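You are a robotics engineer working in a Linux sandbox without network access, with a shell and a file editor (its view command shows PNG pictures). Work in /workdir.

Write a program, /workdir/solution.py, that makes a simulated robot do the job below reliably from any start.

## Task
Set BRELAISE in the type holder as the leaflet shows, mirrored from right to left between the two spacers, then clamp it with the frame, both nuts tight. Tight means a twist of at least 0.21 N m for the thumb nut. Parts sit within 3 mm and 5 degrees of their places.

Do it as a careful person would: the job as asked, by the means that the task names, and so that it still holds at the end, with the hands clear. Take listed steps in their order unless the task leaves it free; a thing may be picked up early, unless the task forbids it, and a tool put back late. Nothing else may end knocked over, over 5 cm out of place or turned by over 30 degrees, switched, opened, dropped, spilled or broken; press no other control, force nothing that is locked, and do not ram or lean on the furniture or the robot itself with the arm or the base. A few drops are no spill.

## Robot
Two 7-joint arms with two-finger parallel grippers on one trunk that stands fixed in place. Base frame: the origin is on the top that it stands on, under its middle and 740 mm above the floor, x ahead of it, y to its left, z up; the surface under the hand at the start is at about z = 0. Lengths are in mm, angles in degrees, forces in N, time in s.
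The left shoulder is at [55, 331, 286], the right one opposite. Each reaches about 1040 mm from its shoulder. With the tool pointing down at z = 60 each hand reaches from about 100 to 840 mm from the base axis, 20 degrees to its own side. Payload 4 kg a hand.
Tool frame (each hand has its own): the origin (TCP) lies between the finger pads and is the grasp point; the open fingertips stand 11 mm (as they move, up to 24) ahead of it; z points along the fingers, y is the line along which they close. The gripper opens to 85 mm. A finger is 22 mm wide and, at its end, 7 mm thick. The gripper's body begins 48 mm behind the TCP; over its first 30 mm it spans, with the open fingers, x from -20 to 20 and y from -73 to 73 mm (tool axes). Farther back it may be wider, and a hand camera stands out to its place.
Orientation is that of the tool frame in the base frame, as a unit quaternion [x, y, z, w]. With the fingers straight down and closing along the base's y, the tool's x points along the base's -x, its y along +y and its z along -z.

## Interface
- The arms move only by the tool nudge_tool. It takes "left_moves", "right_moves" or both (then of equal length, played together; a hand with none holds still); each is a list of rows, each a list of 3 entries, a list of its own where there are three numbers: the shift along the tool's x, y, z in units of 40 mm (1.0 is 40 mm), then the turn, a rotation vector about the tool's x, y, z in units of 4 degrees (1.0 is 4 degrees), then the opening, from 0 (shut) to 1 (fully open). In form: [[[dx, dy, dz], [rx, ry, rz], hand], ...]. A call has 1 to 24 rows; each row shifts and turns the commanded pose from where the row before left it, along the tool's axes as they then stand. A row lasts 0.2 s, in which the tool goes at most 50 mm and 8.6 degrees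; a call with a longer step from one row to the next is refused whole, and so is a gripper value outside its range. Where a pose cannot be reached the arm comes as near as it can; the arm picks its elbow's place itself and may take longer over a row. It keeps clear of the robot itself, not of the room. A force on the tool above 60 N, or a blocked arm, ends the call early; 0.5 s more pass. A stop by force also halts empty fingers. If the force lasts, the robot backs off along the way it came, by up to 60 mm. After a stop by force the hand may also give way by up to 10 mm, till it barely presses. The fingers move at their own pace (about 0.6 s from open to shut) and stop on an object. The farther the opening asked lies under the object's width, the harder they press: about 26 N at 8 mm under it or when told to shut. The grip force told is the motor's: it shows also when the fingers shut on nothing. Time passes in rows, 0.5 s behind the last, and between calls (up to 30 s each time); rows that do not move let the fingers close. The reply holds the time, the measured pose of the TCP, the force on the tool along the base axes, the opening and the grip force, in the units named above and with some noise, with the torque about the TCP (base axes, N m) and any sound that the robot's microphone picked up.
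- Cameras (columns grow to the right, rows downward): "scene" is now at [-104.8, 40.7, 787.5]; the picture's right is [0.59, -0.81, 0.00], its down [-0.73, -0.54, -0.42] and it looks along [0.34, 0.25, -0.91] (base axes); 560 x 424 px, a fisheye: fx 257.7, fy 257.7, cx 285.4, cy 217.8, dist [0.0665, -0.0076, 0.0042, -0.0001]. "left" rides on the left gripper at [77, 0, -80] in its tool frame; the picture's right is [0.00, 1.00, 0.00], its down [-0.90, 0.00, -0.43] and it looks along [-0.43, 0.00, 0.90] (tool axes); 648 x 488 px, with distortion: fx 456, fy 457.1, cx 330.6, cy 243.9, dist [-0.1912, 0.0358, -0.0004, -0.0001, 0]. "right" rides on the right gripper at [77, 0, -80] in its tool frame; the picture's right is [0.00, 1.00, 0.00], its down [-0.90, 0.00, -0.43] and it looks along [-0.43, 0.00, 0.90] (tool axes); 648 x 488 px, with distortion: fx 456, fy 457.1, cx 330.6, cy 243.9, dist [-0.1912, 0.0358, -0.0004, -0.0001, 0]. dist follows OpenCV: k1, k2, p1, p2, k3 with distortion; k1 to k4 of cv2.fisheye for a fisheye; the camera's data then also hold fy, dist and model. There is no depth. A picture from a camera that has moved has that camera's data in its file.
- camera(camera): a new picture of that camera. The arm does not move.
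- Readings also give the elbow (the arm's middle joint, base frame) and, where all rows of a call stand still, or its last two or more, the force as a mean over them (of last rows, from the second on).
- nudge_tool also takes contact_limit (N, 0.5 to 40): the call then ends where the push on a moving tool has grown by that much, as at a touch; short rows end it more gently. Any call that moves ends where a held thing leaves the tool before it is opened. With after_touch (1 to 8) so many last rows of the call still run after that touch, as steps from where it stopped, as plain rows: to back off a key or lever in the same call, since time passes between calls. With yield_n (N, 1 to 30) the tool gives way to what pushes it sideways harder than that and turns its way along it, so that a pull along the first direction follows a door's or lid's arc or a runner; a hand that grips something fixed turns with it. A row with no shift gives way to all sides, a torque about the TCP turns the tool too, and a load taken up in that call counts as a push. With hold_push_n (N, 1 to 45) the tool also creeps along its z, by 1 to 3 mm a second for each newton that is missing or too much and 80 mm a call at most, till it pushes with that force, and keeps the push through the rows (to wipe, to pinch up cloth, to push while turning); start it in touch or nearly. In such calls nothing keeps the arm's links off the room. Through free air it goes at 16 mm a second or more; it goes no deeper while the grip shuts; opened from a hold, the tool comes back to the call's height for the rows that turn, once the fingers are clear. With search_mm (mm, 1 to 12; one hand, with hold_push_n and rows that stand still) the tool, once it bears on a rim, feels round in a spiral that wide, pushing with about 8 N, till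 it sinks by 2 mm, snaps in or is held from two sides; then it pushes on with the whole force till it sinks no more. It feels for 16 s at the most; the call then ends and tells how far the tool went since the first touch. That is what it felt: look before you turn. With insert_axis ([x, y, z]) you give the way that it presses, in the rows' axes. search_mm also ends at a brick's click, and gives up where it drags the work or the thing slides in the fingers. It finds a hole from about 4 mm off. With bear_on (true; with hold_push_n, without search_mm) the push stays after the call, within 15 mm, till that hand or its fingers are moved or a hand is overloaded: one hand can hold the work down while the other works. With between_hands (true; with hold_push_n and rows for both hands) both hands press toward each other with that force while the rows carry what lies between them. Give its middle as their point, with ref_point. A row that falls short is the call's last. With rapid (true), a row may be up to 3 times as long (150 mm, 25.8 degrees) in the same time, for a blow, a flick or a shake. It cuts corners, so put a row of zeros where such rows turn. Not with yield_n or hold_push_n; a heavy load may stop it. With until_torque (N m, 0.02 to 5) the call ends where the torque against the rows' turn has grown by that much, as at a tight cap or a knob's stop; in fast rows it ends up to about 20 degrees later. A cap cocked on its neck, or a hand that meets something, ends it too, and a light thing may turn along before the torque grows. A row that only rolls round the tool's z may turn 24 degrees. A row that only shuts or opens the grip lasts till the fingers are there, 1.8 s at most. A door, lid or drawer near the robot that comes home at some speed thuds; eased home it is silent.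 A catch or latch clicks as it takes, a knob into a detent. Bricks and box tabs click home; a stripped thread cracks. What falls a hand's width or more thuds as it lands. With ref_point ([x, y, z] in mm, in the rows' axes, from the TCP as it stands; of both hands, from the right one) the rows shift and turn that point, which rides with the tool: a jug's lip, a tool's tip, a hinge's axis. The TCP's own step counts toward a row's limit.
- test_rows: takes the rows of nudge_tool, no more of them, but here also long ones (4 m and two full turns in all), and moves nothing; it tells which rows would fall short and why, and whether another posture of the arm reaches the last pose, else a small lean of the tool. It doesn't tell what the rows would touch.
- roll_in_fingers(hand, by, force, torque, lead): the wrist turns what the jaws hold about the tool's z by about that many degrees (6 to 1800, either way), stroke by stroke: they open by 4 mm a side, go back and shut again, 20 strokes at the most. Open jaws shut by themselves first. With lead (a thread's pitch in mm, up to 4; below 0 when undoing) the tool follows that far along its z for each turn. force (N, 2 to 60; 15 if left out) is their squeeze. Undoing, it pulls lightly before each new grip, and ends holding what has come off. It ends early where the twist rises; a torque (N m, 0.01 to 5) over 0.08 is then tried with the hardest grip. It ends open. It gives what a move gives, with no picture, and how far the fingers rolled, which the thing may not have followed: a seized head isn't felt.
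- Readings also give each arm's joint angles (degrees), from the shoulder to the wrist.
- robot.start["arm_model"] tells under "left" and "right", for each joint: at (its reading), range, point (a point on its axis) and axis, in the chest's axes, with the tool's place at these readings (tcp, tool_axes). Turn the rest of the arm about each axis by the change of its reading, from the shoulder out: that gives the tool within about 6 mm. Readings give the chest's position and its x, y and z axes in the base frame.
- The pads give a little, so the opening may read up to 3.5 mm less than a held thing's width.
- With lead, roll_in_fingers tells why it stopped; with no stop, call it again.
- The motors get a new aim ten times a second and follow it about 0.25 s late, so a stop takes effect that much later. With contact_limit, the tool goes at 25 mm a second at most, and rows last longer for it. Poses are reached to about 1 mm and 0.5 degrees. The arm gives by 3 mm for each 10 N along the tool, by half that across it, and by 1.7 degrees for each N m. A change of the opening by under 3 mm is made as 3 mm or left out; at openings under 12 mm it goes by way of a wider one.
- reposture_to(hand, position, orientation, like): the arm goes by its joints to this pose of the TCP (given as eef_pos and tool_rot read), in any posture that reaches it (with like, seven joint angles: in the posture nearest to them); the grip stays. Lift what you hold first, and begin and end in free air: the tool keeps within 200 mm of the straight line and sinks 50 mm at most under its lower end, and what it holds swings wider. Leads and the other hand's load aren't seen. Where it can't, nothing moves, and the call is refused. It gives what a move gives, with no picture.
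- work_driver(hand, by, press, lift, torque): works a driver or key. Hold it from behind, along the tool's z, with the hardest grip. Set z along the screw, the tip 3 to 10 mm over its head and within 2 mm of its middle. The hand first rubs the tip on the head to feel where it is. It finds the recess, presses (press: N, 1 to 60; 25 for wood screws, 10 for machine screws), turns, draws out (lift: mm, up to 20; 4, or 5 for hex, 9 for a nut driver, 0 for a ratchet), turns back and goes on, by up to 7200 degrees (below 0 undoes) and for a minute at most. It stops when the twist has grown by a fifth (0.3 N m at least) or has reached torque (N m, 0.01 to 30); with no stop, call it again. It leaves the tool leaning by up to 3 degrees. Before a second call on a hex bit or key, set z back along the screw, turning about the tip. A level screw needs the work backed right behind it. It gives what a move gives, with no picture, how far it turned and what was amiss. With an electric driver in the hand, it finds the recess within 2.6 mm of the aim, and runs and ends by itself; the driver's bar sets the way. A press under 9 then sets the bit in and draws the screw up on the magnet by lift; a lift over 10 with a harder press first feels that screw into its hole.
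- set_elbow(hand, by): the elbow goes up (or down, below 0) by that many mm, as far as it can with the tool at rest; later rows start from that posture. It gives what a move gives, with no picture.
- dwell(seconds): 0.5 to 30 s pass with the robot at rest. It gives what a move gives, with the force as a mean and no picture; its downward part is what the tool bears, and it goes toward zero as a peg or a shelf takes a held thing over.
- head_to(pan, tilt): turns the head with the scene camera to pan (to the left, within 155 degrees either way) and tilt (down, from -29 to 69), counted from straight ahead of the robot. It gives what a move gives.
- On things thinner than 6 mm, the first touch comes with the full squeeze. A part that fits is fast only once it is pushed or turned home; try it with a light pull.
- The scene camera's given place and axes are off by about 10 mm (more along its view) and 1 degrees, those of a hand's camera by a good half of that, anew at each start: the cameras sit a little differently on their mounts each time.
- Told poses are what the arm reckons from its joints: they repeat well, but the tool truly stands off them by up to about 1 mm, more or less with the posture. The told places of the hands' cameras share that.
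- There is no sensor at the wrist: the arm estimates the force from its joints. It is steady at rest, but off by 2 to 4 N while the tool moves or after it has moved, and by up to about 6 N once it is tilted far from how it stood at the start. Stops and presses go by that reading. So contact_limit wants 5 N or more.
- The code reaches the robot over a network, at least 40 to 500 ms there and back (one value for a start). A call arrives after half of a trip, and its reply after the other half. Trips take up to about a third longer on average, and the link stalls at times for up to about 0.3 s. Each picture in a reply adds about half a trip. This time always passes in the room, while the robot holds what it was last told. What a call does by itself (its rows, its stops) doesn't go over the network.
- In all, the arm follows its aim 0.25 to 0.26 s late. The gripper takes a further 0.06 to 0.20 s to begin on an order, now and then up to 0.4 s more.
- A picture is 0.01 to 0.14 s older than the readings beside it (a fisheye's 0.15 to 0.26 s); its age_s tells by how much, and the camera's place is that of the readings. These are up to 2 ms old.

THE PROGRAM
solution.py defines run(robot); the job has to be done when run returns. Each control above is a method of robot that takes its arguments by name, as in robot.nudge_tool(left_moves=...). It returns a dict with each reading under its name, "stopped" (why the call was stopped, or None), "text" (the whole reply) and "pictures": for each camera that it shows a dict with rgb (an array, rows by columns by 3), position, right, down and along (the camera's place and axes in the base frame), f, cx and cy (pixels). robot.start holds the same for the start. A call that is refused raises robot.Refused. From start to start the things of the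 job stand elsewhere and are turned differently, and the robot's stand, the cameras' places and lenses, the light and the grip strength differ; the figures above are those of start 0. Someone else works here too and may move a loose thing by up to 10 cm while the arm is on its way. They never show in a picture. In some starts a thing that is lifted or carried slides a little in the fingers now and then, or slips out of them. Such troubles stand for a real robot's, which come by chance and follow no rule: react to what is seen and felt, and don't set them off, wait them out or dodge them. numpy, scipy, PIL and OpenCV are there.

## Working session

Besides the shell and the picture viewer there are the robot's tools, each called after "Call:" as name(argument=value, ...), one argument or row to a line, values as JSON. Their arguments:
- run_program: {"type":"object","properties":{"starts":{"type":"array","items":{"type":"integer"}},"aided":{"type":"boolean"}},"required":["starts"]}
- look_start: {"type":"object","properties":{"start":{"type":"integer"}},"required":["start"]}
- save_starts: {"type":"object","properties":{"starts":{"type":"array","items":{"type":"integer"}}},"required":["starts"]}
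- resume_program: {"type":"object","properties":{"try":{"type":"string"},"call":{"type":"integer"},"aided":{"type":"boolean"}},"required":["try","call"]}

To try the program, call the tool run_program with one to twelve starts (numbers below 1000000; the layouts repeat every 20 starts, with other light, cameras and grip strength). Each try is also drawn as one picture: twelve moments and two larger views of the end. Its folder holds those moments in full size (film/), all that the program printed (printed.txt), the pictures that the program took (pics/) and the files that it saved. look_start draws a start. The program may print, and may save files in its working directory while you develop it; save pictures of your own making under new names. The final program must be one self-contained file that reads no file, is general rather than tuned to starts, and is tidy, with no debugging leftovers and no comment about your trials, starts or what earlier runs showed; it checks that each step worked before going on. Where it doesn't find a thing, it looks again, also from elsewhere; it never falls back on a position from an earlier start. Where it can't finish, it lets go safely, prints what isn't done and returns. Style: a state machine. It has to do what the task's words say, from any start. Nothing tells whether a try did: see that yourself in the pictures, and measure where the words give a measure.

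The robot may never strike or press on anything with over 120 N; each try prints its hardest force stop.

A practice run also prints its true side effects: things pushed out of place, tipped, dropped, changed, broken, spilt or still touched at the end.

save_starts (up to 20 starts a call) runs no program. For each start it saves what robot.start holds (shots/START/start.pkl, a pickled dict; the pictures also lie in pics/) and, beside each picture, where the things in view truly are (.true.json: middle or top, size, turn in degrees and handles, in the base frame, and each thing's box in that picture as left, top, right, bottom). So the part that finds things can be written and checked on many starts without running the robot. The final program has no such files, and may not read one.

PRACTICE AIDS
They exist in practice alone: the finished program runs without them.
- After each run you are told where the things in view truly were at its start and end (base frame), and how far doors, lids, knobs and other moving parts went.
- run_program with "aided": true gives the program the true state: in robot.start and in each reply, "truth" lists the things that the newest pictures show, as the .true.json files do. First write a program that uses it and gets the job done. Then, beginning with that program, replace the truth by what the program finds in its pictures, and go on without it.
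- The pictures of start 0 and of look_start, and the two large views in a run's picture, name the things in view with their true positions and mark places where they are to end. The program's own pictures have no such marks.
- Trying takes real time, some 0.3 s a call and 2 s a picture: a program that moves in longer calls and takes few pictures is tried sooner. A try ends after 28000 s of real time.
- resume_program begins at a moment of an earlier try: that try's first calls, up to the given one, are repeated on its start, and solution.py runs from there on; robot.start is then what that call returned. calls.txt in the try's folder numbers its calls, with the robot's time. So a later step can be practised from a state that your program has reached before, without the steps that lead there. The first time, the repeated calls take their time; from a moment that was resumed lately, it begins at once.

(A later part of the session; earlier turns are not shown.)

```bash
cd /workdir/dev; cat p6_bench.py; cat t_tray.py t_tray2.py
```

```text
# ---------------------------------------------------------------------------------------------
# What is known of the table
# ---------------------------------------------------------------------------------------------

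TRAY_COLOURS = {TYPE_TRAY: ("blue", 7), CLAMP_TRAY: ("blue", 10), CLOTH_TRAY: ("pink", 30)}
SCENE_DOUBT = 35.0


class Bench:
    """The large things, the loose parts, and the parts already mounted on the holder."""

    def __init__(self, table, large):
        self.table = table
        self.large = {thing.shape: Thing(thing.shape, thing.pose, SCENE_DOUBT) for thing in large}
        self.rough = {thing.shape: thing.pose for thing in large}
        self.loose = []
        self.hints = []     # points where something showed that could not be told
        self.mounted = []   # with their poses on the holder
        self.row_proved = False
        self.cells = np.array([(x, y, 12.0) for x, y in product(range(-150, 720, 30), range(-900, 901, 30))
                               if self.on_table((x, y), 10)])
        self.unseen = np.ones(len(self.cells), bool)

    @property
    def holder(self):
        return self.large[HOLDER]

    def on_holder(self):
        return [Thing(part.shape, self.holder.pose @ part.pose) for part in self.mounted]

    def things(self, but=(), mounted=True):
        return [thing for thing in [*self.large.values(), *self.loose, *self.on_holder() * mounted] if thing not in but]

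    def in_the_way(self):
        """The loose parts that lie on top of the holder or in its channel, the leftmost first."""
        space = Boxes([(self.holder.pose @ shift(z=40), (248, 52, 40))])
        found = [part for part in self.loose if space.distance(apply(part.pose, part.shape.edges[:, :3])).min() < 0]
        return sorted(found, key=lambda part: (inv(self.holder.pose) @ part.pose)[0, 3])

    def beside(self, part):
        """The other loose parts that lie close to this one."""
        near = Boxes(part.boxes())
        return [other for other in self.loose
                if other is not part and near.distance(apply(other.pose, other.shape.edges[:, :3])).min() < 14]

    def doubtful_beside(self, parts):
        """The trays that only the head has seen and that may stand close to one of these parts."""
        corners = np.vstack([part.corners() for part in parts])
        return [tray for tray in self.large.values() if tray.shape in TRAY_COLOURS and tray.doubt > 6
                and Boxes(tray.boxes(tray.doubt)).distance(corners).min() < 30]

    def unmount(self, missing):
        """Forget the missing ones of the mounted parts, and count those that came after them as loose again."""
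        first = min(missing)
        self.loose += [part for step, part in enumerate(self.on_holder()) if step > first and step not in missing]
        del self.mounted[first:]
        self.row_proved &= first > len(ROW)

    def boxes(self, but=(), extra=()):
        """The things as obstacles, each grown by its doubt."""
        return Boxes([box for thing in [*self.things(but), *extra] for box in thing.boxes(thing.doubt)])

    def screens(self, but=(), mounted=True):
        """The things as they hide one another."""
        return Boxes([box for thing in self.things(but, mounted) for box in thing.boxes()] or [slab(1, 1, -2, -1)])

    def on_table(self, point, margin=0.0):
        return cv2.pointPolygonTest(self.table, (float(point[0]), float(point[1])), True) > margin

    def floor_at(self, point):
        """The height of what a part would stand on at a point."""
        floors = [(HOLDER, CHANNEL_LENGTH, CHANNEL_WIDTH, CHANNEL_FLOOR), (HOLDER, 244, 46, HOLDER_TOP),
                  (HOLDER, 250, 78, 8), (TYPE_TRAY, 200, 190, TRAY_FLOOR), (CLAMP_TRAY, 270, 150, TRAY_FLOOR)]
        if len(self.mounted) > len(ROW):
            floors[:2] = [(HOLDER, CHANNEL_LENGTH, HEAD, CHANNEL_FLOOR + RELIEF),
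                          (HOLDER, 244, 50, HOLDER_TOP + FRAME_THICKNESS)]
        for shape, length, width, height in floors:
            if shape in self.large:
                x, y, _ = np.abs(apply(inv(self.large[shape].pose), [point])[0])
                if x < length / 2 and y < width / 2:
                    return height
        return 0.0

    def spots(self, room, near, but=()):
        """Well spaced points of bare table with this much room, those near the given points first."""
        points = np.array([(x, y, 20.0) for x, y in product(range(220, 600, 20), range(-500, 600, 20))
                           if self.on_table((x, y), 90)])
        points = points[self.boxes(but).distance(points, room + 1) > room]
        chosen = []
        for point in points[np.argsort(cdist(points[:, :2], np.array(near)[:, :2]).sum(1))]:
            if all(norm(point - other) > 55 for other in chosen):
                chosen.append(point)
        return chosen

    def next_hint(self, near):
        """A point to study, once the table has been seen well beyond it; else None."""
        nearest = min(norm(self.cells[self.unseen] - near, axis=1), default=np.inf)
        self.hints.sort(key=lambda hint: -norm(hint - near))
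        return self.hints.pop() if self.hints and norm(self.hints[-1] - near) + 120 < nearest else None

    def next_unseen(self, near):
        """The middle of the unseen patch of table that is nearest to a point, or None."""
        cells = self.cells[self.unseen]
        if not len(cells):
            return None
        nearest = cells[norm(cells - near, axis=1).argmin()]
        self.unseen &= norm(self.cells - nearest, axis=1) > 45
        return cells[norm(cells - nearest, axis=1) < 110].mean(0)

    def mistrust(self, parts):
        """Have these parts studied anew before anything is done with them."""
        for part in parts:
            part.guessed = True

    def forget_seen(self):
        self.unseen[:] = True
        self.hints = []

    def again(self, part):
        """The same part as the newest picture shows it, if it is still in its place."""
        seen = self.overlaps(part, self.loose)
        if seen and seen.shape is part.shape:
            poses = seen.pose @ turn(Z, range(0, 360, part.shape.period))
            seen.pose = poses[norm(poses[:, :3, :3] - part.pose[:3, :3], axis=(1, 2)).argmin()]
            distance, angle = gap(seen.pose, part.pose)
            if distance < 8 and angle < 12:
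                return seen
        return None

    def update(self, view):
        """Take in a picture from a hand."""
        if LEAFLET in self.large:
            view.hide(apply(self.large[LEAFLET].pose, LEAFLET.edges[:, :3]), 8)
        self.see_holder(view)
        for shape in TRAY_COLOURS:
            if shape in self.large:
                self.see_tray(view, self.large[shape])
        self.adjust_rough()
        self.see_loose(view)
        shown = view.shows(view.project(self.cells[:, None] + ring(0, 0, 28, 8)[:, :3])).all(1)
        self.unseen &= ~(shown & (norm(self.cells - view.eye, axis=1) < FAR_SIGHT - 50))

    def see_tray(self, view, tray):
        colour, height = TRAY_COLOURS[tray.shape]
        if in_view(view, tray) < 0.2 or norm(tray.middle() - view.eye) > 550:
            return
        others = self.screens([tray])
        plain = view
        if colour == "blue":
            mirror = apply(self.holder.pose, corners_of(HOLDER.boxes[:2]))
            plain = view.only(filled(view.colours[colour] & (view.cover(mirror, 2) == 0)))
            plain.hide(mirror, 5)

        def fitted(thing, reach, prior):
            seen, fit = refine(plain, silhouette(view, thing) if colour == "blue" else thing, reach, prior, others)
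            return Thing(tray.shape, level(seen.pose)), fit

        if tray.doubt < 6:
            seen, fit = fitted(tray, 2.5, on_level(0.3, 0.2, 0.1, 0.02))
            if fit.matched > 0.3 or fit.shown < 30:
                tray.pose = seen.pose if fit.matched > 0.5 else tray.pose
                return
        score, rough = fit_region(view, tray.shape, colour, height, tray.middle(), 70)
        options = []
        for side in (0, 90) if score > 0.3 else ():
            where = search(plain, tray.shape, turned(rough, side + np.arange(-8, 9)), 20, 2, others=others)[1]
            seen, fit = fitted(Thing(tray.shape, where), 5, on_level(4, 2, 0.1, 0.02))
            options.append((fit.matched * (in_view(view, seen) > 0.55), seen))
        matched, seen = max(options, key=first_of, default=(0, None))
        if matched > 0.45:
            tray.pose, tray.doubt = seen.pose, 1.0

    def assembly(self):
        """The holder together with its letters and frame, which still show when little else of it does."""
        marks = [placed(part.pose, part.shape.edges[part.shape.edges[:, 2] > (FACE if part.shape in ROW else 0)])
                 for part in self.mounted if part.shape is not NUT]
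        boxes = [box for part in self.mounted for box in part.boxes()]
        return replace(HOLDER, boxes=HOLDER.boxes + boxes, edges=np.vstack([HOLDER.edges, *marks]))

    def see_holder(self, view):
        """Fit the holder where it was, or else find it anew."""
        holder = self.holder
        shape = self.assembly() if self.row_proved else HOLDER
        others = self.screens([holder], mounted=not self.row_proved)
        share = in_view(view, Thing(shape, holder.pose), others) * (norm(holder.middle() - view.eye) < FAR_SIGHT)
        if not holder.doubt:
            if share < 0.15:
                return
            for reach in (0, 4):
                where = search(view, shape, turned(holder, np.linspace(-0.3, 0.3, 1 + reach) * reach), reach, 0.7,
                               others=others)[1]
                seen, fit = refine(view, Thing(shape, where), 1.5, on_level(1.5, 0.6, 0.4), others)
                if fit.matched > 0.5:
                    if fit.spread[:2].max() < 0.3:
                        holder.pose = level(seen.pose)
                    return
        score, seen = find_holder(view, view.hidden == 0)
        if score > 0.15:
            seen, fit = refine(view, Thing(shape, seen.pose), 2.0, on_level(2, 1))
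            if fit.matched > 0.5 and in_view(view, seen) > 0.6:
                holder.pose, holder.doubt = level(seen.pose), 0.0
                return
        if share > 0.4:
            holder.doubt = max(holder.doubt, 12.0)

    def adjust_rough(self):
        """Shift what only the head has seen by the head's error at the nearest thing a hand has seen."""
        known = [shape for shape in self.rough if self.large[shape].doubt < 6]
        for shape in self.rough.keys() - {HOLDER, *known} if known else ():
            near = min(known, key=lambda other: apart(self.rough[other], self.rough[shape]))
            error = self.large[near].pose[:2, 3] - self.rough[near][:2, 3]
            if norm(error) < 1.5 * SCENE_DOUBT:
                self.large[shape].pose, self.large[shape].doubt = shift(*error) @ self.rough[shape], 12.0

    def see_loose(self, view):
        """Find the loose parts in view, and forget those that are gone."""
        holder = view.cover(np.vstack([corners_of(self.holder.boxes()[1:2]), *(part.corners() for part in self.on_holder()),
                                       apply(self.holder.pose, outline(244, 46, HOLDER_TOP + RELIEF, 40, 0)[:, :3])]))
        found = [thing for thing in read_letters(view, self.floor_at)
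                 if self.free_standing(thing) and not view.at(holder, view.project(apply(thing.pose, [(0, 0, RELIEF)])[0]))]
        found += self.find_frame(view)
        for thing in self.loose:
            if thing.shape is not FRAME and not self.overlaps(thing, found):
                found += self.follow(view, thing)
        unseen = [thing for thing in self.loose
                  if not self.overlaps(thing, found) and not self.plainly_shows(view, thing)]
        solid = found + unseen + self.on_holder() + [self.holder]
        known = np.zeros_like(view.hidden)
        for thing in solid + [self.large[shape] for shape in self.large if shape is CLOTH_TRAY]:
            for box in thing.boxes(1 + thing.doubt / 2):
                view.cover(corners_of([box]), 1, known)
        screens = Boxes([box for thing in solid for box in thing.boxes()])
        for patch in odd_patches(view, known)[:8]:
            middle = view.ground(patch, 14).mean(0)
            if self.on_table(middle) and norm(middle - view.eye) < FAR_SIGHT:
                thing = guess(view, patch, self.floor_at, screens)
                if thing and not self.overlaps(thing, found + unseen) and self.free_standing(thing):
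                    found.append(thing)
                elif part_like(view, patch) and all(norm(hint - middle) > 20 for hint in self.hints):
                    self.hints.append(middle)
        for thing in found:
            thing.doubt = norm(thing.middle() - view.eye) / 400
        self.loose = found + unseen
        self.hints = [hint for hint in self.hints if all(norm(hint - thing.middle()) > 18 for thing in self.loose)]

    def study(self, views, point):
        """Tell from several views what lies at a point."""
        self.loose = [thing for thing in self.loose if not thing.guessed or norm((thing.middle() - point)[:2]) > 18]
        self.hints = [hint for hint in self.hints if norm((hint - point)[:2]) > 18]
        around = point + ring(0, 0, 7, 12)[:, :3]
        brass = np.mean([view.at(view.colours["brass"], view.project(around)) for view in views])
        floors = sorted({self.floor_at(near) for near in around})
        self.add(views, UNREAD if brass > 0.3 else [SPACER, NUT], [(*point[:2], floor) for floor in floors], 16)

    def search_holder(self, views, shape):
        """Look in several views for a part that has fallen on the holder."""
        places = {(x, 0, self.floor_at(apply(self.holder.pose, [(x, y, 0)])[0]))
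                  for x, y in product(range(-108, 109, 36), (0, 20))}
        self.add(views, [shape], apply(self.holder.pose, sorted(places)), 24)

    def add(self, views, shapes, places, spread):
        """Take in the part that several views show near one of these places, with the known ones blanked out."""
        sure, mounted = [thing for thing in self.loose if not thing.guessed], self.on_holder()
        known, floor = sure + mounted, max(place[2] for place in places)
        for view, thing in product(views, sure + [part for part in mounted if part.corners()[:, 2].max() > floor + 1]):
            for box in thing.boxes():
                view.hide(corners_of([box]), 1)
        others = Boxes([box for thing in [self.holder, *known] for box in thing.boxes()])
        thing = identify(views, shapes, places, spread, others)
        if thing and not self.overlaps(thing, known):
            self.loose = [other for other in self.loose if not self.overlaps(thing, [other])] + [thing]

    def stray_brass(self, views):
        """A point on the holder where all the views show brass that belongs to no known part, or None."""
        points = apply(self.holder.pose, list(product(range(-124, 125, 4), range(-24, 25, 4), [28, 37])))
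        densities = []
        for view in views:
            scale, known = view.scale(self.holder.middle()), np.zeros_like(view.hidden)
            for part in self.on_holder() + self.loose:
                view.cover(part.corners(), 2 * scale, known)
            brass = np.float32(view.colours["brass"] & (known == 0))
            densities.append(view.at(cv2.GaussianBlur(brass, (0, 0), 8 * scale), view.project(points)))
        density = np.mean(densities, 0) + np.min(densities, 0)
        return points[density.argmax()] if density.max() > 0.55 else None

    def plainly_shows(self, view, thing):
        margin = apply(shift(*thing.middle()), ring(0, 8, 24, 16)[:, :3])
        return (norm(thing.middle() - view.eye) < FAR_SIGHT - 50 and view.shows(view.project(margin)).all()
                and in_view(view, thing, self.screens([thing])) > 0.7)

    def free_standing(self, thing):
        return self.on_table(thing.middle()) and not self.overlaps(thing, self.on_holder())

    @staticmethod
    def overlaps(thing, others):
        """The one among others that stands in the same place, or None."""
        return next((other for other in others if (other.shape is FRAME) == (thing.shape is FRAME)
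                     and norm(other.middle() - thing.middle()) < 11 + 200 * (thing.shape is FRAME)), None)

    def follow(self, view, thing):
        """A known part, refitted, if it still shows where it was."""
        others = self.screens([thing])
        if in_view(view, thing, others) < 0.6 or norm(thing.middle() - view.eye) > FAR_SIGHT:
            return []
        where = search(view, thing.shape, turned(thing, (-3, 0, 3)), 3, 1, others=others)[1]
        seen, fit = refine(view, replace(thing, pose=where), 1.2, on_level(1.5, 4, 0.02, 0.02), others)
        if thing.shape.name in LETTERS and thing.upright():
            return [seen] if legibility(view, seen) > 0.8 else []
        if thing.guessed:
            return [seen] if fit.matched > 0.55 and enclosed(view, seen, others) else []
        return [seen if fit.matched > 0.5 else thing] if fit.matched > 0.35 else []

    def see_mounted(self, views, index):
        """Measure a mounted part's pose on the holder. Returns whether the views show it in its place."""
        parts, axes = self.on_holder(), self.holder.pose
        shape = parts.pop(index).shape
        place = place_of(index).pose
        others = Boxes([box for other in [self.holder, *parts] for box in other.boxes()])
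        if shape is NUT:
            where = search(views, shape, [axes @ shift(z=6) @ place], 8, 0.5, np.eye(3)[2:], others)[1]
            prior, limits = [0.3, 0.3, 2, 0.1, 0.1, 0.1], [2, 2, 7.5, 2, 2, 2]
            place = shift(z=5) @ place
        elif shape is FRAME:
            where, prior, limits = axes @ place, [1, 1, 2, 1, 1, 0.5], [2, 2, 1.8, 3, 0.8, 1]
        else:
            where = search(views, shape, [axes @ place], 3.5, 0.5, axes[None, :3, X], others)[1]
            prior, limits = [1, 0.4, 0.1, 0.1, 0.1, 1], [2.7, 1.5, 1, 2, 2, 4]
        seen, fit = refine(views, Thing(shape, where), 2 if shape is FRAME else 0.8, prior, others, axes)
        if shape.name in LETTERS:
            there = max(legibility(view, refine(view, seen, 0.8, on_level(0.5, 1))[0]) for view in views) > 0.75
        else:
            there = fit.matched > 0.5 and fit.shown > 25
        if there and (np.abs(untwist(inv(axes @ place) @ seen.pose)) < limits).all():
            self.mounted[index] = Thing(shape, inv(axes) @ seen.pose)
            return True
        return False

    def find_frame(self, view):
        mask = morph(view.colours["red"], cv2.MORPH_OPEN, 3)
        if mask.sum() < 1500 * (view.focal[0] / view.eye[2]) ** 2 or any(part.shape is FRAME for part in self.mounted):
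            return []
        middle = np.median(view.ground(np.argwhere(mask)[::7, ::-1], 20), 0)
        options = []
        lies = [(FRAME_REST if self.floor_at(middle) == TRAY_FLOOR else 0, 0.05, 0.03), (12, 8, 4), (32, 8, 4)]
        for bottom, *freedom in lies if self.on_table(middle) else ():
            _, frame = fit_region(view, FRAME, "red", bottom + FRAME_THICKNESS, middle, 110)
            if frame:
                frame.pose = search(view, FRAME, shift(z=bottom) @ turned(frame, np.arange(-2, 2.1, 0.5)), 8, 1.3)[1]
                frame = refine(view, frame, 2.5, on_level(3, 2, *freedom))[0]
                frame, fit = refine(view, slide_frame(view, frame, 70), 2.5, on_level(3, 2, *freedom))
                ends = refine(view, Thing(FRAME_ENDS, frame.pose), 0.5, on_level(0.1, 0.05))[1]
                options.append((fit.matched * (ends.matched > 0.45 and ends.shown > 15), frame))
                if options[-1][0] > 0.7:
                    break
        matched, frame = max(options, key=first_of, default=(0, None))
        return [frame] if matched > 0.6 and in_view(view, frame) > 0.55 else []


def level(where):
    """The same place, standing level on the table."""
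    return flat(*where[:2, 3], 0, yaw_of(where))


from t_plan import *
def dbg(run,n,shape):
    p,v,b,h,A=state(pk(run,n)); v.hide(apply(b.large[LEAFLET].pose, LEAFLET.edges[:, :3]), 8) if LEAFLET in b.large else 0; b.see_holder(v)
    tray=b.large[shape]; colour,height=TRAY_COLOURS[shape]; others=b.screens([tray]); plain=v.only(colour); plain.hide(apply(b.holder.pose, corners_of(HOLDER.boxes[:2])))
    score,rough=fit_region(v,shape,colour,height,tray.middle(),70); out=[n,round(in_view(v,tray),2),round(float(score),2),np.round(rough.middle())]
    for side in (0,90):
        s,where=search(plain,shape,turned(rough,side+np.arange(-8,9)),20,2,others=others)
        seen,fit=refine(plain,silhouette(v,Thing(shape,where)),5,on_level(4,2,.1,.02),others)
        out+=[round(s,2),np.round(seen.pose[:2,3]),round(yaw_of(seen.pose)),round(fit.matched,2),fit.shown,round(in_view(v,Thing(shape,seen.pose)),2)]
    print(*out); return v,plain
if __name__=='__main__':
    for n in (257,260,264): v,pl=dbg('021_start53',n,CLAMP_TRAY)
    save('/tmp/a.png',tile([v.rgb,np.uint8(v.colours['blue']*255),np.uint8(np.clip(pl.steps.max(0)*120,0,255))],3))
from t_plan import *
from multiprocessing import Pool
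NAMES={TYPE_TRAY:'brass type tray',CLAMP_TRAY:'type clamp tray',CLOTH_TRAY:'face cloth tray'}
def one(f):
    try: p,v,b,h,A=state(f)
    except Exception: return []
    if not A[p['cam']].camera.calibrated: return []
    if LEAFLET in b.large: v.hide(apply(b.large[LEAFLET].pose, LEAFLET.edges[:, :3]), 8)
    b.see_holder(v); out=[]; rng=np.random.default_rng(1)
    for shape,name in NAMES.items():
        T=[q for q in p['truth'] or [] if q['name']==name]
        if shape not in b.large or not T: continue
        tr=flat(*T[0]['centre'][:2],0,T[0]['yaw']); share=in_view(v,Thing(shape,tr))
        if share<0.3 or norm(tr[:3,3]-v.eye)>500: continue
        t=b.large[shape]; t.pose=shift(*rng.normal(0,6,2))@tr@turn(Z,rng.normal(0,2)); t.doubt=12
        b.see_tray(v,t)
        e=min(norm(t.corners()[:8,None]-apply(tr@turn(Z,k),shape.corners)[None,:8],axis=-1).min(1).max() for k in (0,90))
        out.append((shape.name,share,t.doubt<6,e,f))
    return out
if __name__=='__main__':
    cv2.setNumThreads(1)
    fs=[f for f in sorted(glob.glob('../runs/021_*/p0[0-4]*.pkl')) if 'scene' not in f][::3]
    R=sum(Pool(2).map(one,fs,8),[])
    for name in ('type tray','clamp tray','cloth tray'):
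        for lo,hi in ((.3,.6),(.6,.8),(.8,1.1)):
            r=[x for x in R if x[0]==name and lo<=x[1]<hi]; e=np.array([x[3] for x in r if x[2]] or [0])
            print(name,lo,len(r),'got',sum(x[2] for x in r),'err med %.1f max %.1f'%(np.median(e),e.max()),[x[4][8:27] for x in r if x[2] and x[3]>5][:4])
```

```bash
cd /workdir/dev; cat p7_plan.py
```

```text
# ---------------------------------------------------------------------------------------------
# Planning: how to take a part, and where to put it
# ---------------------------------------------------------------------------------------------

HOVER = 55.0            # the hand looks from this far back before it takes a part
CARRY_HEIGHT = 56.0     # of a carried part's underside
STEEPEST_TILT = 63
STEEPEST_ROLL = 0.62    # the slope of the line along which the fingers close
ROLL_SWEEP = 150        # the hand turns a nut in strokes of about this many degrees
PAD_OUTLINE = np.array([(side * (5.95 + 5.05 * np.sin(a)), 0, 5.05 * np.cos(a) - 5.05)
                        for side in (-1, 1) for a in np.linspace(0, np.pi / 2, 6)]
                       + [(side * 11, 0, -back) for side in (-1, 1) for back in range(7, 37)])


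@dataclass(frozen=True, eq=False)
class Grasp:
    tool: np.ndarray    # the tool's pose on the part
    width: float
    cost: float


@dataclass
class Move:
    arm: Arm
    part: Thing
    grasp: Grasp
    opening: float
    mounts: bool        # the part goes straight to its place on the holder
    cost: float

    def tool(self):
        return self.part.pose @ self.grasp.tool


def tip_grasp(tip, width, cost):
    """A grasp from the pose of the point between the fingertips."""
    return Grasp(tip @ shift(z=-fingertip(width)), width, cost)


def tilt_of(tools):
    return np.degrees(np.arccos(np.clip(-tools[..., 2, 2], -1, 1)))


@lru_cache(None)
def mounting_grasps(shape):
    """Grasps with which a part can be put in its place on the holder."""
    if shape is NUT:
        return [tip_grasp(flat(0, 0, 6.5, 0) @ DOWN, 2 * NUT_RADIUS, 0)]
    grasps = []
    for side, tilt in product((0, 180), (0, -8, 8, -16, 16, -24, 24, -32, 32)):
        lean = turn(Z, side) @ turn(Y, tilt) @ DOWN
        pad = apply(lean, PAD_OUTLINE)
        if shape is FRAME:
            for offset, depth in product((20, 32, 44), (4, 1, -1.3)):
                tip = turn(Z, side) @ shift(-offset, 0, -depth - pad[:, 2].min()) @ turn(Y, tilt) @ DOWN
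                grasps.append(tip_grasp(tip, 50, 0.4 * offset + 3 * (4 - depth)))
        elif abs(tilt) < 25:
            rise = SHOULDER + 2.2 - pad[:, 2].min()
            flush = shape.width / 2 - 1.2 - pad[pad[:, 2] + rise < FACE + 2, 0].max()
            grasps.append(tip_grasp(shift(flush, 0, rise) @ lean, HEAD, 2 * abs(tilt)))
    return grasps


@lru_cache(None)
def relay_grasps(shape):
    """Grasps with which a part can be lifted, however it lies."""
    if shape is NUT:
        return [tip_grasp(flat(0, 0, 10, spin) @ turn(Y, tilt) @ DOWN @ shift(offset, 0, depth), 2 * NUT_RADIUS,
                          24 - 4 * depth + abs(offset))
                for spin, tilt, offset, depth in product(range(0, 360, 15), range(-180, 180, 10), (0, -5, 5), (6, 4, 2))]
    if shape is FRAME:
        return [tip_grasp(turn(Z, side) @ shift(offset, 0, 3) @ turn(Y, tilt) @ DOWN @ shift(z=depth), 50,
                          0.3 * abs(offset) + 12 - 4 * depth)
                for side, offset, tilt, depth in product((0, 180), range(-45, 46, 15), range(-40, 41, 10), (1.8, 0, -1.5))]
    grasps = []
    cells = np.array(list(product(np.arange(-15.5, 16), [0], np.arange(-15.5, 16))))
    for across in (np.eye(4), turn(Z, 90), turn(X, 90)):
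        axes = shift(*shape.middle) @ across
        low, high = np.full(len(cells), np.inf), np.full(len(cells), -np.inf)
        for box in shape.boxes:
            corners = apply(inv(axes), corners_of([box]))
            inside = ((cells > corners.min(0)) & (cells < corners.max(0)))[:, ::2].all(1)
            low[inside] = np.minimum(low[inside], corners[:, 1].min())
            high[inside] = np.maximum(high[inside], corners[:, 1].max())
        face, low, high = cells[high > low], low[high > low], high[high > low]
        for angle, offset, depth in product(range(0, 360, 9), (0, -3.5, 3.5, -7, 7), np.arange(-11, 10, 2)):
            tip = turn(Y, angle) @ shift(offset, 0, depth)
            x, _, z = apply(inv(tip), face).T
            outside = np.hypot(np.maximum(np.abs(x) - 5.95, 0), np.maximum(z + 5.05, 0)) - 5.05
            if not (outside < 0).any():
                continue
            least, most = low[outside < 2.5].min(), high[outside < 2.5].max()
            area = min(((outside < 0) & (low == least)).sum(), ((outside < 0) & (high == most)).sum())
            if area >= 25:
                tip = axes @ shift(y=(least + most) / 2) @ tip
                grasps += [tip_grasp(tip @ turn(Z, side), most - least, 2200 / area + abs(offset)) for side in (0, 180)]
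    return grasps


def alike_poses(shape):
    """The turns under which a part looks the same, as far as they give different grasps."""
    return turn(Z, np.arange(0, 360, max(shape.period, 15)))


def rests_for(part):
    """The rests in which to set a part down, the most useful first."""
    if part.upright() or part.shape is FRAME:
        return [np.eye(4)]
    if part.shape is NUT:
        return NUT_RESTS
    lying = sorted([*turn(X, [END_LEAN, -END_LEAN, 180]), *turn(Y, [90, -90])],
                   key=lambda rest: norm(rest[2, :3] - part.pose[2, :3]))
    return [np.eye(4)] + (lying[1:] if lying[0][2, 2] < -0.9 else []) + lying[:1]


def workable(tools, boxes=None):
    """Whether the hand can work at these poses, with its body, camera and wrist clear of the table and the boxes."""
    spheres = np.vstack([hand_spheres(50.0), [(0, 0, -back, 44, 8) for back in (170, 220)]])
    spheres = spheres[spheres[:, 3] > 9.5]
    points = apply(tools, spheres[:, :3])
    free = points[..., 2]
    if boxes:
        free = np.minimum(free, boxes.distance(points.reshape(-1, 3), 60).reshape(free.shape))
    return ((free - spheres[:, 3] - spheres[:, 4]).min(-1) > 1) & (tilt_of(tools) <= STEEPEST_TILT)


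def pad_heights(where, grasps):
    """The tool poses of grasps on a part at this pose, and the heights of their pads' lowest points."""
    tools, widths = where @ [grasp.tool for grasp in grasps], np.array([grasp.width for grasp in grasps])
    return tools, apply(tools, PAD_OUTLINE[:12])[..., 2].min(-1) + fingertip(widths) * tools[..., 2, 2]


def landings(shape, rest, grasps, most_drop):
    """For each grasp a cost, and the part's pose above the origin from which it sinks into this rest.

    A part that is let go leaning a little rights itself, which spares the hand some of its tilt.
    """
    leans = [(rest, 0)]
    if shape is NUT:
        leans = [(turn(Y, lean) @ rest @ turn(Z, spin), 1.1 * lean)
                 for lean in ((0, 12, 24) if rest[2, 2] > 0.99 else (0,)) for spin in range(0, 360, 15)]
    elif rest[2, 2] > 0.99 and shape is not FRAME:
        leans += [(turn(X, 10 * k), 10 * abs(k)) for k in (-3, -2, -1, 1, 2, 3)]
        leans += [(turn(Y, 7 * k), 8 * abs(k)) for k in (-2, -1, 1, 2)]
    poses = np.array([shape.lying(lean) for lean, _ in leans])
    tools, heights = pad_heights(poses[:, None], grasps)
    drops = np.maximum(1.1 - heights, 0)
    cost = tilt_of(tools) * (0.6 + 0.008 * tilt_of(tools)) + 6 * drops + [[extra] for _, extra in leans]
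    cost[~workable(tools) | (np.abs(tools[..., 2, 1]) > 0.2) | (drops > most_drop)] = np.inf
    poses = poses[cost.argmin(0)]
    poses[:, 2, 3] += drops[cost.argmin(0), range(len(grasps))]
    return cost.min(0), poses


def takings(part, rest):
    """(cost, grasp) for the grasps that fit a part as it lies and can set it down in this rest, the best first."""
    grasps = relay_grasps(part.shape)
    tools, heights = pad_heights(part.pose, grasps)
    usable = np.flatnonzero(workable(tools) & (heights > 1.1) & (np.abs(tools[:, 2, 1]) < STEEPEST_ROLL))
    if not len(usable):
        return []
    cost = landings(part.shape, rest, [grasps[k] for k in usable], 3.5)[0]
    cost += 6 * np.maximum(3 - heights[usable], 0) + 0.008 * tilt_of(tools[usable]) ** 2
    return sorted(((c + grasps[k].cost, grasps[k]) for c, k in zip(cost, usable) if c < np.inf), key=first_of)


@lru_cache(None)
def finger_points(opening):
    """Some points of the fingers and their knuckles, for a first test of a grasp."""
    return np.array([(x, side * (opening / 2 + out), fingertip(opening) - back)
                     for side in (-1, 1) for out, back, wide in ((1, 1, 6), (5, 1, 6), (1, 5, 10), (6, 12, 10), (8, 44, 19))
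                     for x in (-wide, 0, wide)])


def load_spheres(shape, in_hand, margin=3.0):
    points = np.vstack([shape.corners, shape.edges[::3, :3]])
    return np.c_[apply(in_hand, points), np.tile([0.0, margin], (len(points), 1))]


def raised(tool, part):
    """The tool, lifted so that a part that it holds at this pose is at the height for carrying."""
    return shift(z=max(CARRY_HEIGHT - part.corners()[:, 2].min(), 22)) @ tool


def strain(angles):
    """A cost for postures near the ends of the joints' ranges."""
    near = np.maximum(np.abs(angles) - (JOINT_LIMITS - [20, 15, 20, 8, 30, 12, 25]), 0).sum(-1)
    return near + np.maximum(STRAIGHTEST_ELBOW + 12 - angles[..., 3], 0) + np.maximum(25 - np.abs(angles[..., 5]), 0)


class Planner:
    """Chooses arm, grasp and place from what the bench knows."""

    def __init__(self, bench, arms):
        self.bench, self.arms = bench, arms
        self.failed = []    # (arm, tool pose) of tries that went wrong

    @staticmethod
    def strokes(tools):
        """At the part, backed off along the fingers, and lifted."""
        return np.stack([tools, tools @ shift(z=-HOVER), shift(z=HOVER) @ tools], -3)

    def effort(self, arm, tools):
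        """A cost for working at these poses; infinite where the arm can't."""
        fits, angles = arm.reaches(self.strokes(tools))
        cost = 0.6 * tilt_of(tools) + strain(angles)
        for other, tool in self.failed:
            if other is arm:
                near = norm(tools[..., :3, 3] - tool[:3, 3], axis=-1) < 15
                cost = cost + 40 * (near & (norm(tools[..., :3, :3] - tool[:3, :3], axis=(-1, -2)) < 0.4))
        level = np.abs(tools[..., 2, 1]) < STEEPEST_ROLL
        return np.where(fits & level & (tilt_of(tools) <= STEEPEST_TILT), cost, np.inf)

    def clearance(self, arm, tool, width, opening, boxes):
        """The least room of the open hand on its way to a pose, and of the closed hand there."""
        stroke = np.array([tool @ shift(z=-back) for back in (0, 5, 12, 22, 36, HOVER)] + [shift(z=HOVER) @ tool])
        angles = arm.inverse(stroke, arm.inverse(tool)[0])[0]
        room = arm.room(angles[:1], boxes, width - 2)
        return min(room, arm.room(angles, boxes, opening)) if room > 0 else room

    def opening_for(self, arm, tool, width, boxes, narrow):
        for spare in (6, 4) if narrow else (13, 9):
            if self.clearance(arm, tool, width, width + spare, boxes) > (0.05 if narrow else 0.7):
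                return width + spare
        return None

    def mounting_effort(self, arm, grasp, place):
        """A cost for mounting a part held like this; infinite if it can't be done."""
        boxes = self.bench.boxes(but=[self.bench.holder], extra=[Thing(HOLDER, self.bench.holder.pose)])
        if place.shape is NUT:
            return self.rolling(arm, place.pose, grasp, boxes)[0]
        tool = place.pose @ grasp.tool
        cost = self.effort(arm, tool)
        if np.isfinite(cost) and self.clearance(arm, shift(-0.5 * place.pose[0, 0], -0.5 * place.pose[1, 0]) @ tool,
                                                grasp.width + 1, grasp.width + 8, boxes) > 0:
            return cost
        return np.inf

    def rolling(self, arm, stud, grasp, boxes):
        """The cost of turning a nut with this arm, and the hand's best pose at the start of a stroke."""
        tools = stud @ turn(Z, range(0, 360, 15)) @ grasp.tool
        cost = self.effort(arm, tools)
        angles = arm.inverse(tools)[0]
        free = np.array([np.isfinite(c) and arm.room(a, boxes, grasp.width + 9) > 0 for c, a in zip(cost, angles)])
        swept = np.all([np.roll(free, k) for k in range(ROLL_SWEEP // 15 + 1)], 0)
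        cost = np.where(swept, cost + 0.2 * np.abs(angles[:, 6] + ROLL_SWEEP / 2), np.inf)
        return cost.min(), tools[cost.argmin()]

    def roller(self, seat, busy):
        """The arm that best turns a nut on its stud, and its pose at the start of a stroke."""
        boxes = Boxes([box for thing in self.bench.things() for box in thing.boxes()
                       if thing.shape is not NUT])
        options = [(*self.rolling(arm, seat, mounting_grasps(NUT)[0], boxes), arm) for arm in self.arms]
        cost, tool, arm = min(options, key=lambda option: option[0] + 60 * (option[2] is not busy))
        if not np.isfinite(cost):
            raise Trouble("no hand can turn the nut")
        return arm, tool

    def mountings(self, place):
        """(cost, arm, grasp) for each way in which the part can be mounted."""
        ways = [(self.mounting_effort(arm, grasp, place) + grasp.cost, arm, grasp)
                for arm in self.arms for grasp in mounting_grasps(place.shape)]
        return [way for way in ways if np.isfinite(way[0])]

    def direct(self, part, ways, busy):
        """Options (cost, arm, grasp, pose of the part) that take it straight to its place, the best first."""
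        options, poses = [], part.pose @ alike_poses(part.shape)
        for cost, arm, grasp in ways if part.upright() else ():
            efforts = self.effort(arm, poses @ grasp.tool) + cost + 30 * (arm is not busy)
            options += [(effort, arm, grasp, where) for effort, where in zip(efforts, poses) if np.isfinite(effort)]
        return sorted(options, key=first_of)

    def best_move(self, parts, place, busy):
        """The next move toward filling a place with one of these parts; with no place, toward clearing them away.

        Where they are hemmed in, a neighbour that the job needs anyway is moved first.
        """
        ways = self.mountings(place) if place else []
        if place and not ways:
            raise Trouble(f"no hand can bring the {name_of(place.shape)} to its place")
        moves = [self.move(part, ways if place and part.shape is place.shape else [], busy) for part in parts]
        if not any(moves):
            moves = [self.move(other, [], busy) for other in self.bench.beside(parts[0]) if other.shape in STEPS]
        return min(filter(None, moves), key=lambda move: move.cost, default=None)

    def move(self, part, ways, busy):
        """The next move for a part: to its place if one grasp will do, else to a clear spot."""
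        boxes = self.bench.boxes(but=[part])
        direct = self.direct(part, ways, busy)
        for narrow in (False, True):
            for cost, arm, grasp, where in direct:
                opening = self.opening_for(arm, where @ grasp.tool, grasp.width, boxes, narrow)
                if opening:
                    return Move(arm, Thing(part.shape, where), grasp, opening, True, cost + 200 * narrow)
            for rest in rests_for(part):
                for cost, arm, grasp in self.relays(part, rest, boxes, busy):
                    opening = self.opening_for(arm, part.pose @ grasp.tool, grasp.width, boxes, narrow)
                    if opening and self.stage(arm, part, grasp, ways, [rest]):
                        return Move(arm, part, grasp, opening, False, cost + 100 + 200 * narrow)
        return None

    def relays(self, part, rest, boxes, busy):
        """Options (cost, arm, grasp) that take a part and can set it down in this rest, the best first."""
        ways = [(cost, grasp) for cost, grasp in takings(part, rest)
                if boxes.distance(apply(part.pose @ grasp.tool, finger_points(grasp.width + 4)), 5).min() > 0]
        options = []
        for arm in self.arms if ways else ():
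            tools = part.pose @ [grasp.tool for _, grasp in ways]
            efforts = np.where(workable(tools, boxes), self.effort(arm, tools), np.inf) + 30 * (arm is not busy)
            options += sorted(((effort + cost, arm, grasp) for effort, (cost, grasp) in zip(efforts, ways)
                               if effort < np.inf), key=first_of)[:200]
        return sorted(options, key=first_of)

    def onward(self, shape, poses, ways, boxes):
        """For each of these poses of one rest on the bare table, a cost for taking the part on from there."""
        part, costs = Thing(shape, poses[0]), [np.full(len(poses), 250.0)]
        if part.upright():
            for cost, arm, grasp in sorted(ways, key=first_of)[:6]:
                costs.append(cost + self.effort(arm, poses[:, None] @ alike_poses(shape) @ grasp.tool).min(1))
        else:
            for cost, grasp in next(filter(None, (takings(part, rest) for rest in rests_for(part))), [])[:8]:
                efforts = np.min([self.effort(arm, poses @ grasp.tool) for arm in self.arms], 0)
                costs.append(np.where(workable(poses @ grasp.tool, boxes), cost / 4 + efforts, np.inf))
        return np.min(costs, 0)

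    def stage(self, arm, part, grasp, ways, rests):
        """For a part held with this grasp: where to let it go, and the part as it will then lie. Else None."""
        shape, boxes = part.shape, self.bench.boxes(but=[part])
        spots = self.bench.spots(75, [part.middle(), self.bench.holder.middle()], [part])[:14]
        here = arm.inverse(part.pose @ grasp.tool)[0]
        for rest in rests if spots else ():
            (awkward,), (landing,) = landings(shape, rest, [grasp], 9 if shape is FRAME else 5)
            if awkward == np.inf:
                continue
            places = np.array([flat(x, y, 0, yaw) for x, y, _ in spots for yaw in range(0, 360, 15)])
            tools, settled = places @ landing @ grasp.tool, places @ shape.lying(rest)
            cost = self.effort(arm, tools) + 0.08 * np.abs(arm.inverse(tools)[0] - here).sum(1)
            cost += 1.5 * np.repeat(np.arange(len(spots)), 24) + self.onward(shape, settled, ways, boxes)
            for k in np.argsort(cost)[:np.isfinite(cost).sum()]:
                body = apply(settled[k], load_spheres(shape, np.eye(4))[:, :3])
                if (boxes.distance(body).min() > 15 and all(self.bench.on_table(point, 30) for point in body[:32])
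                        and self.clearance(arm, tools[k], grasp.width, grasp.width + 12, boxes) > 0):
                    return places[k] @ landing, Thing(shape, settled[k])
        return None
```

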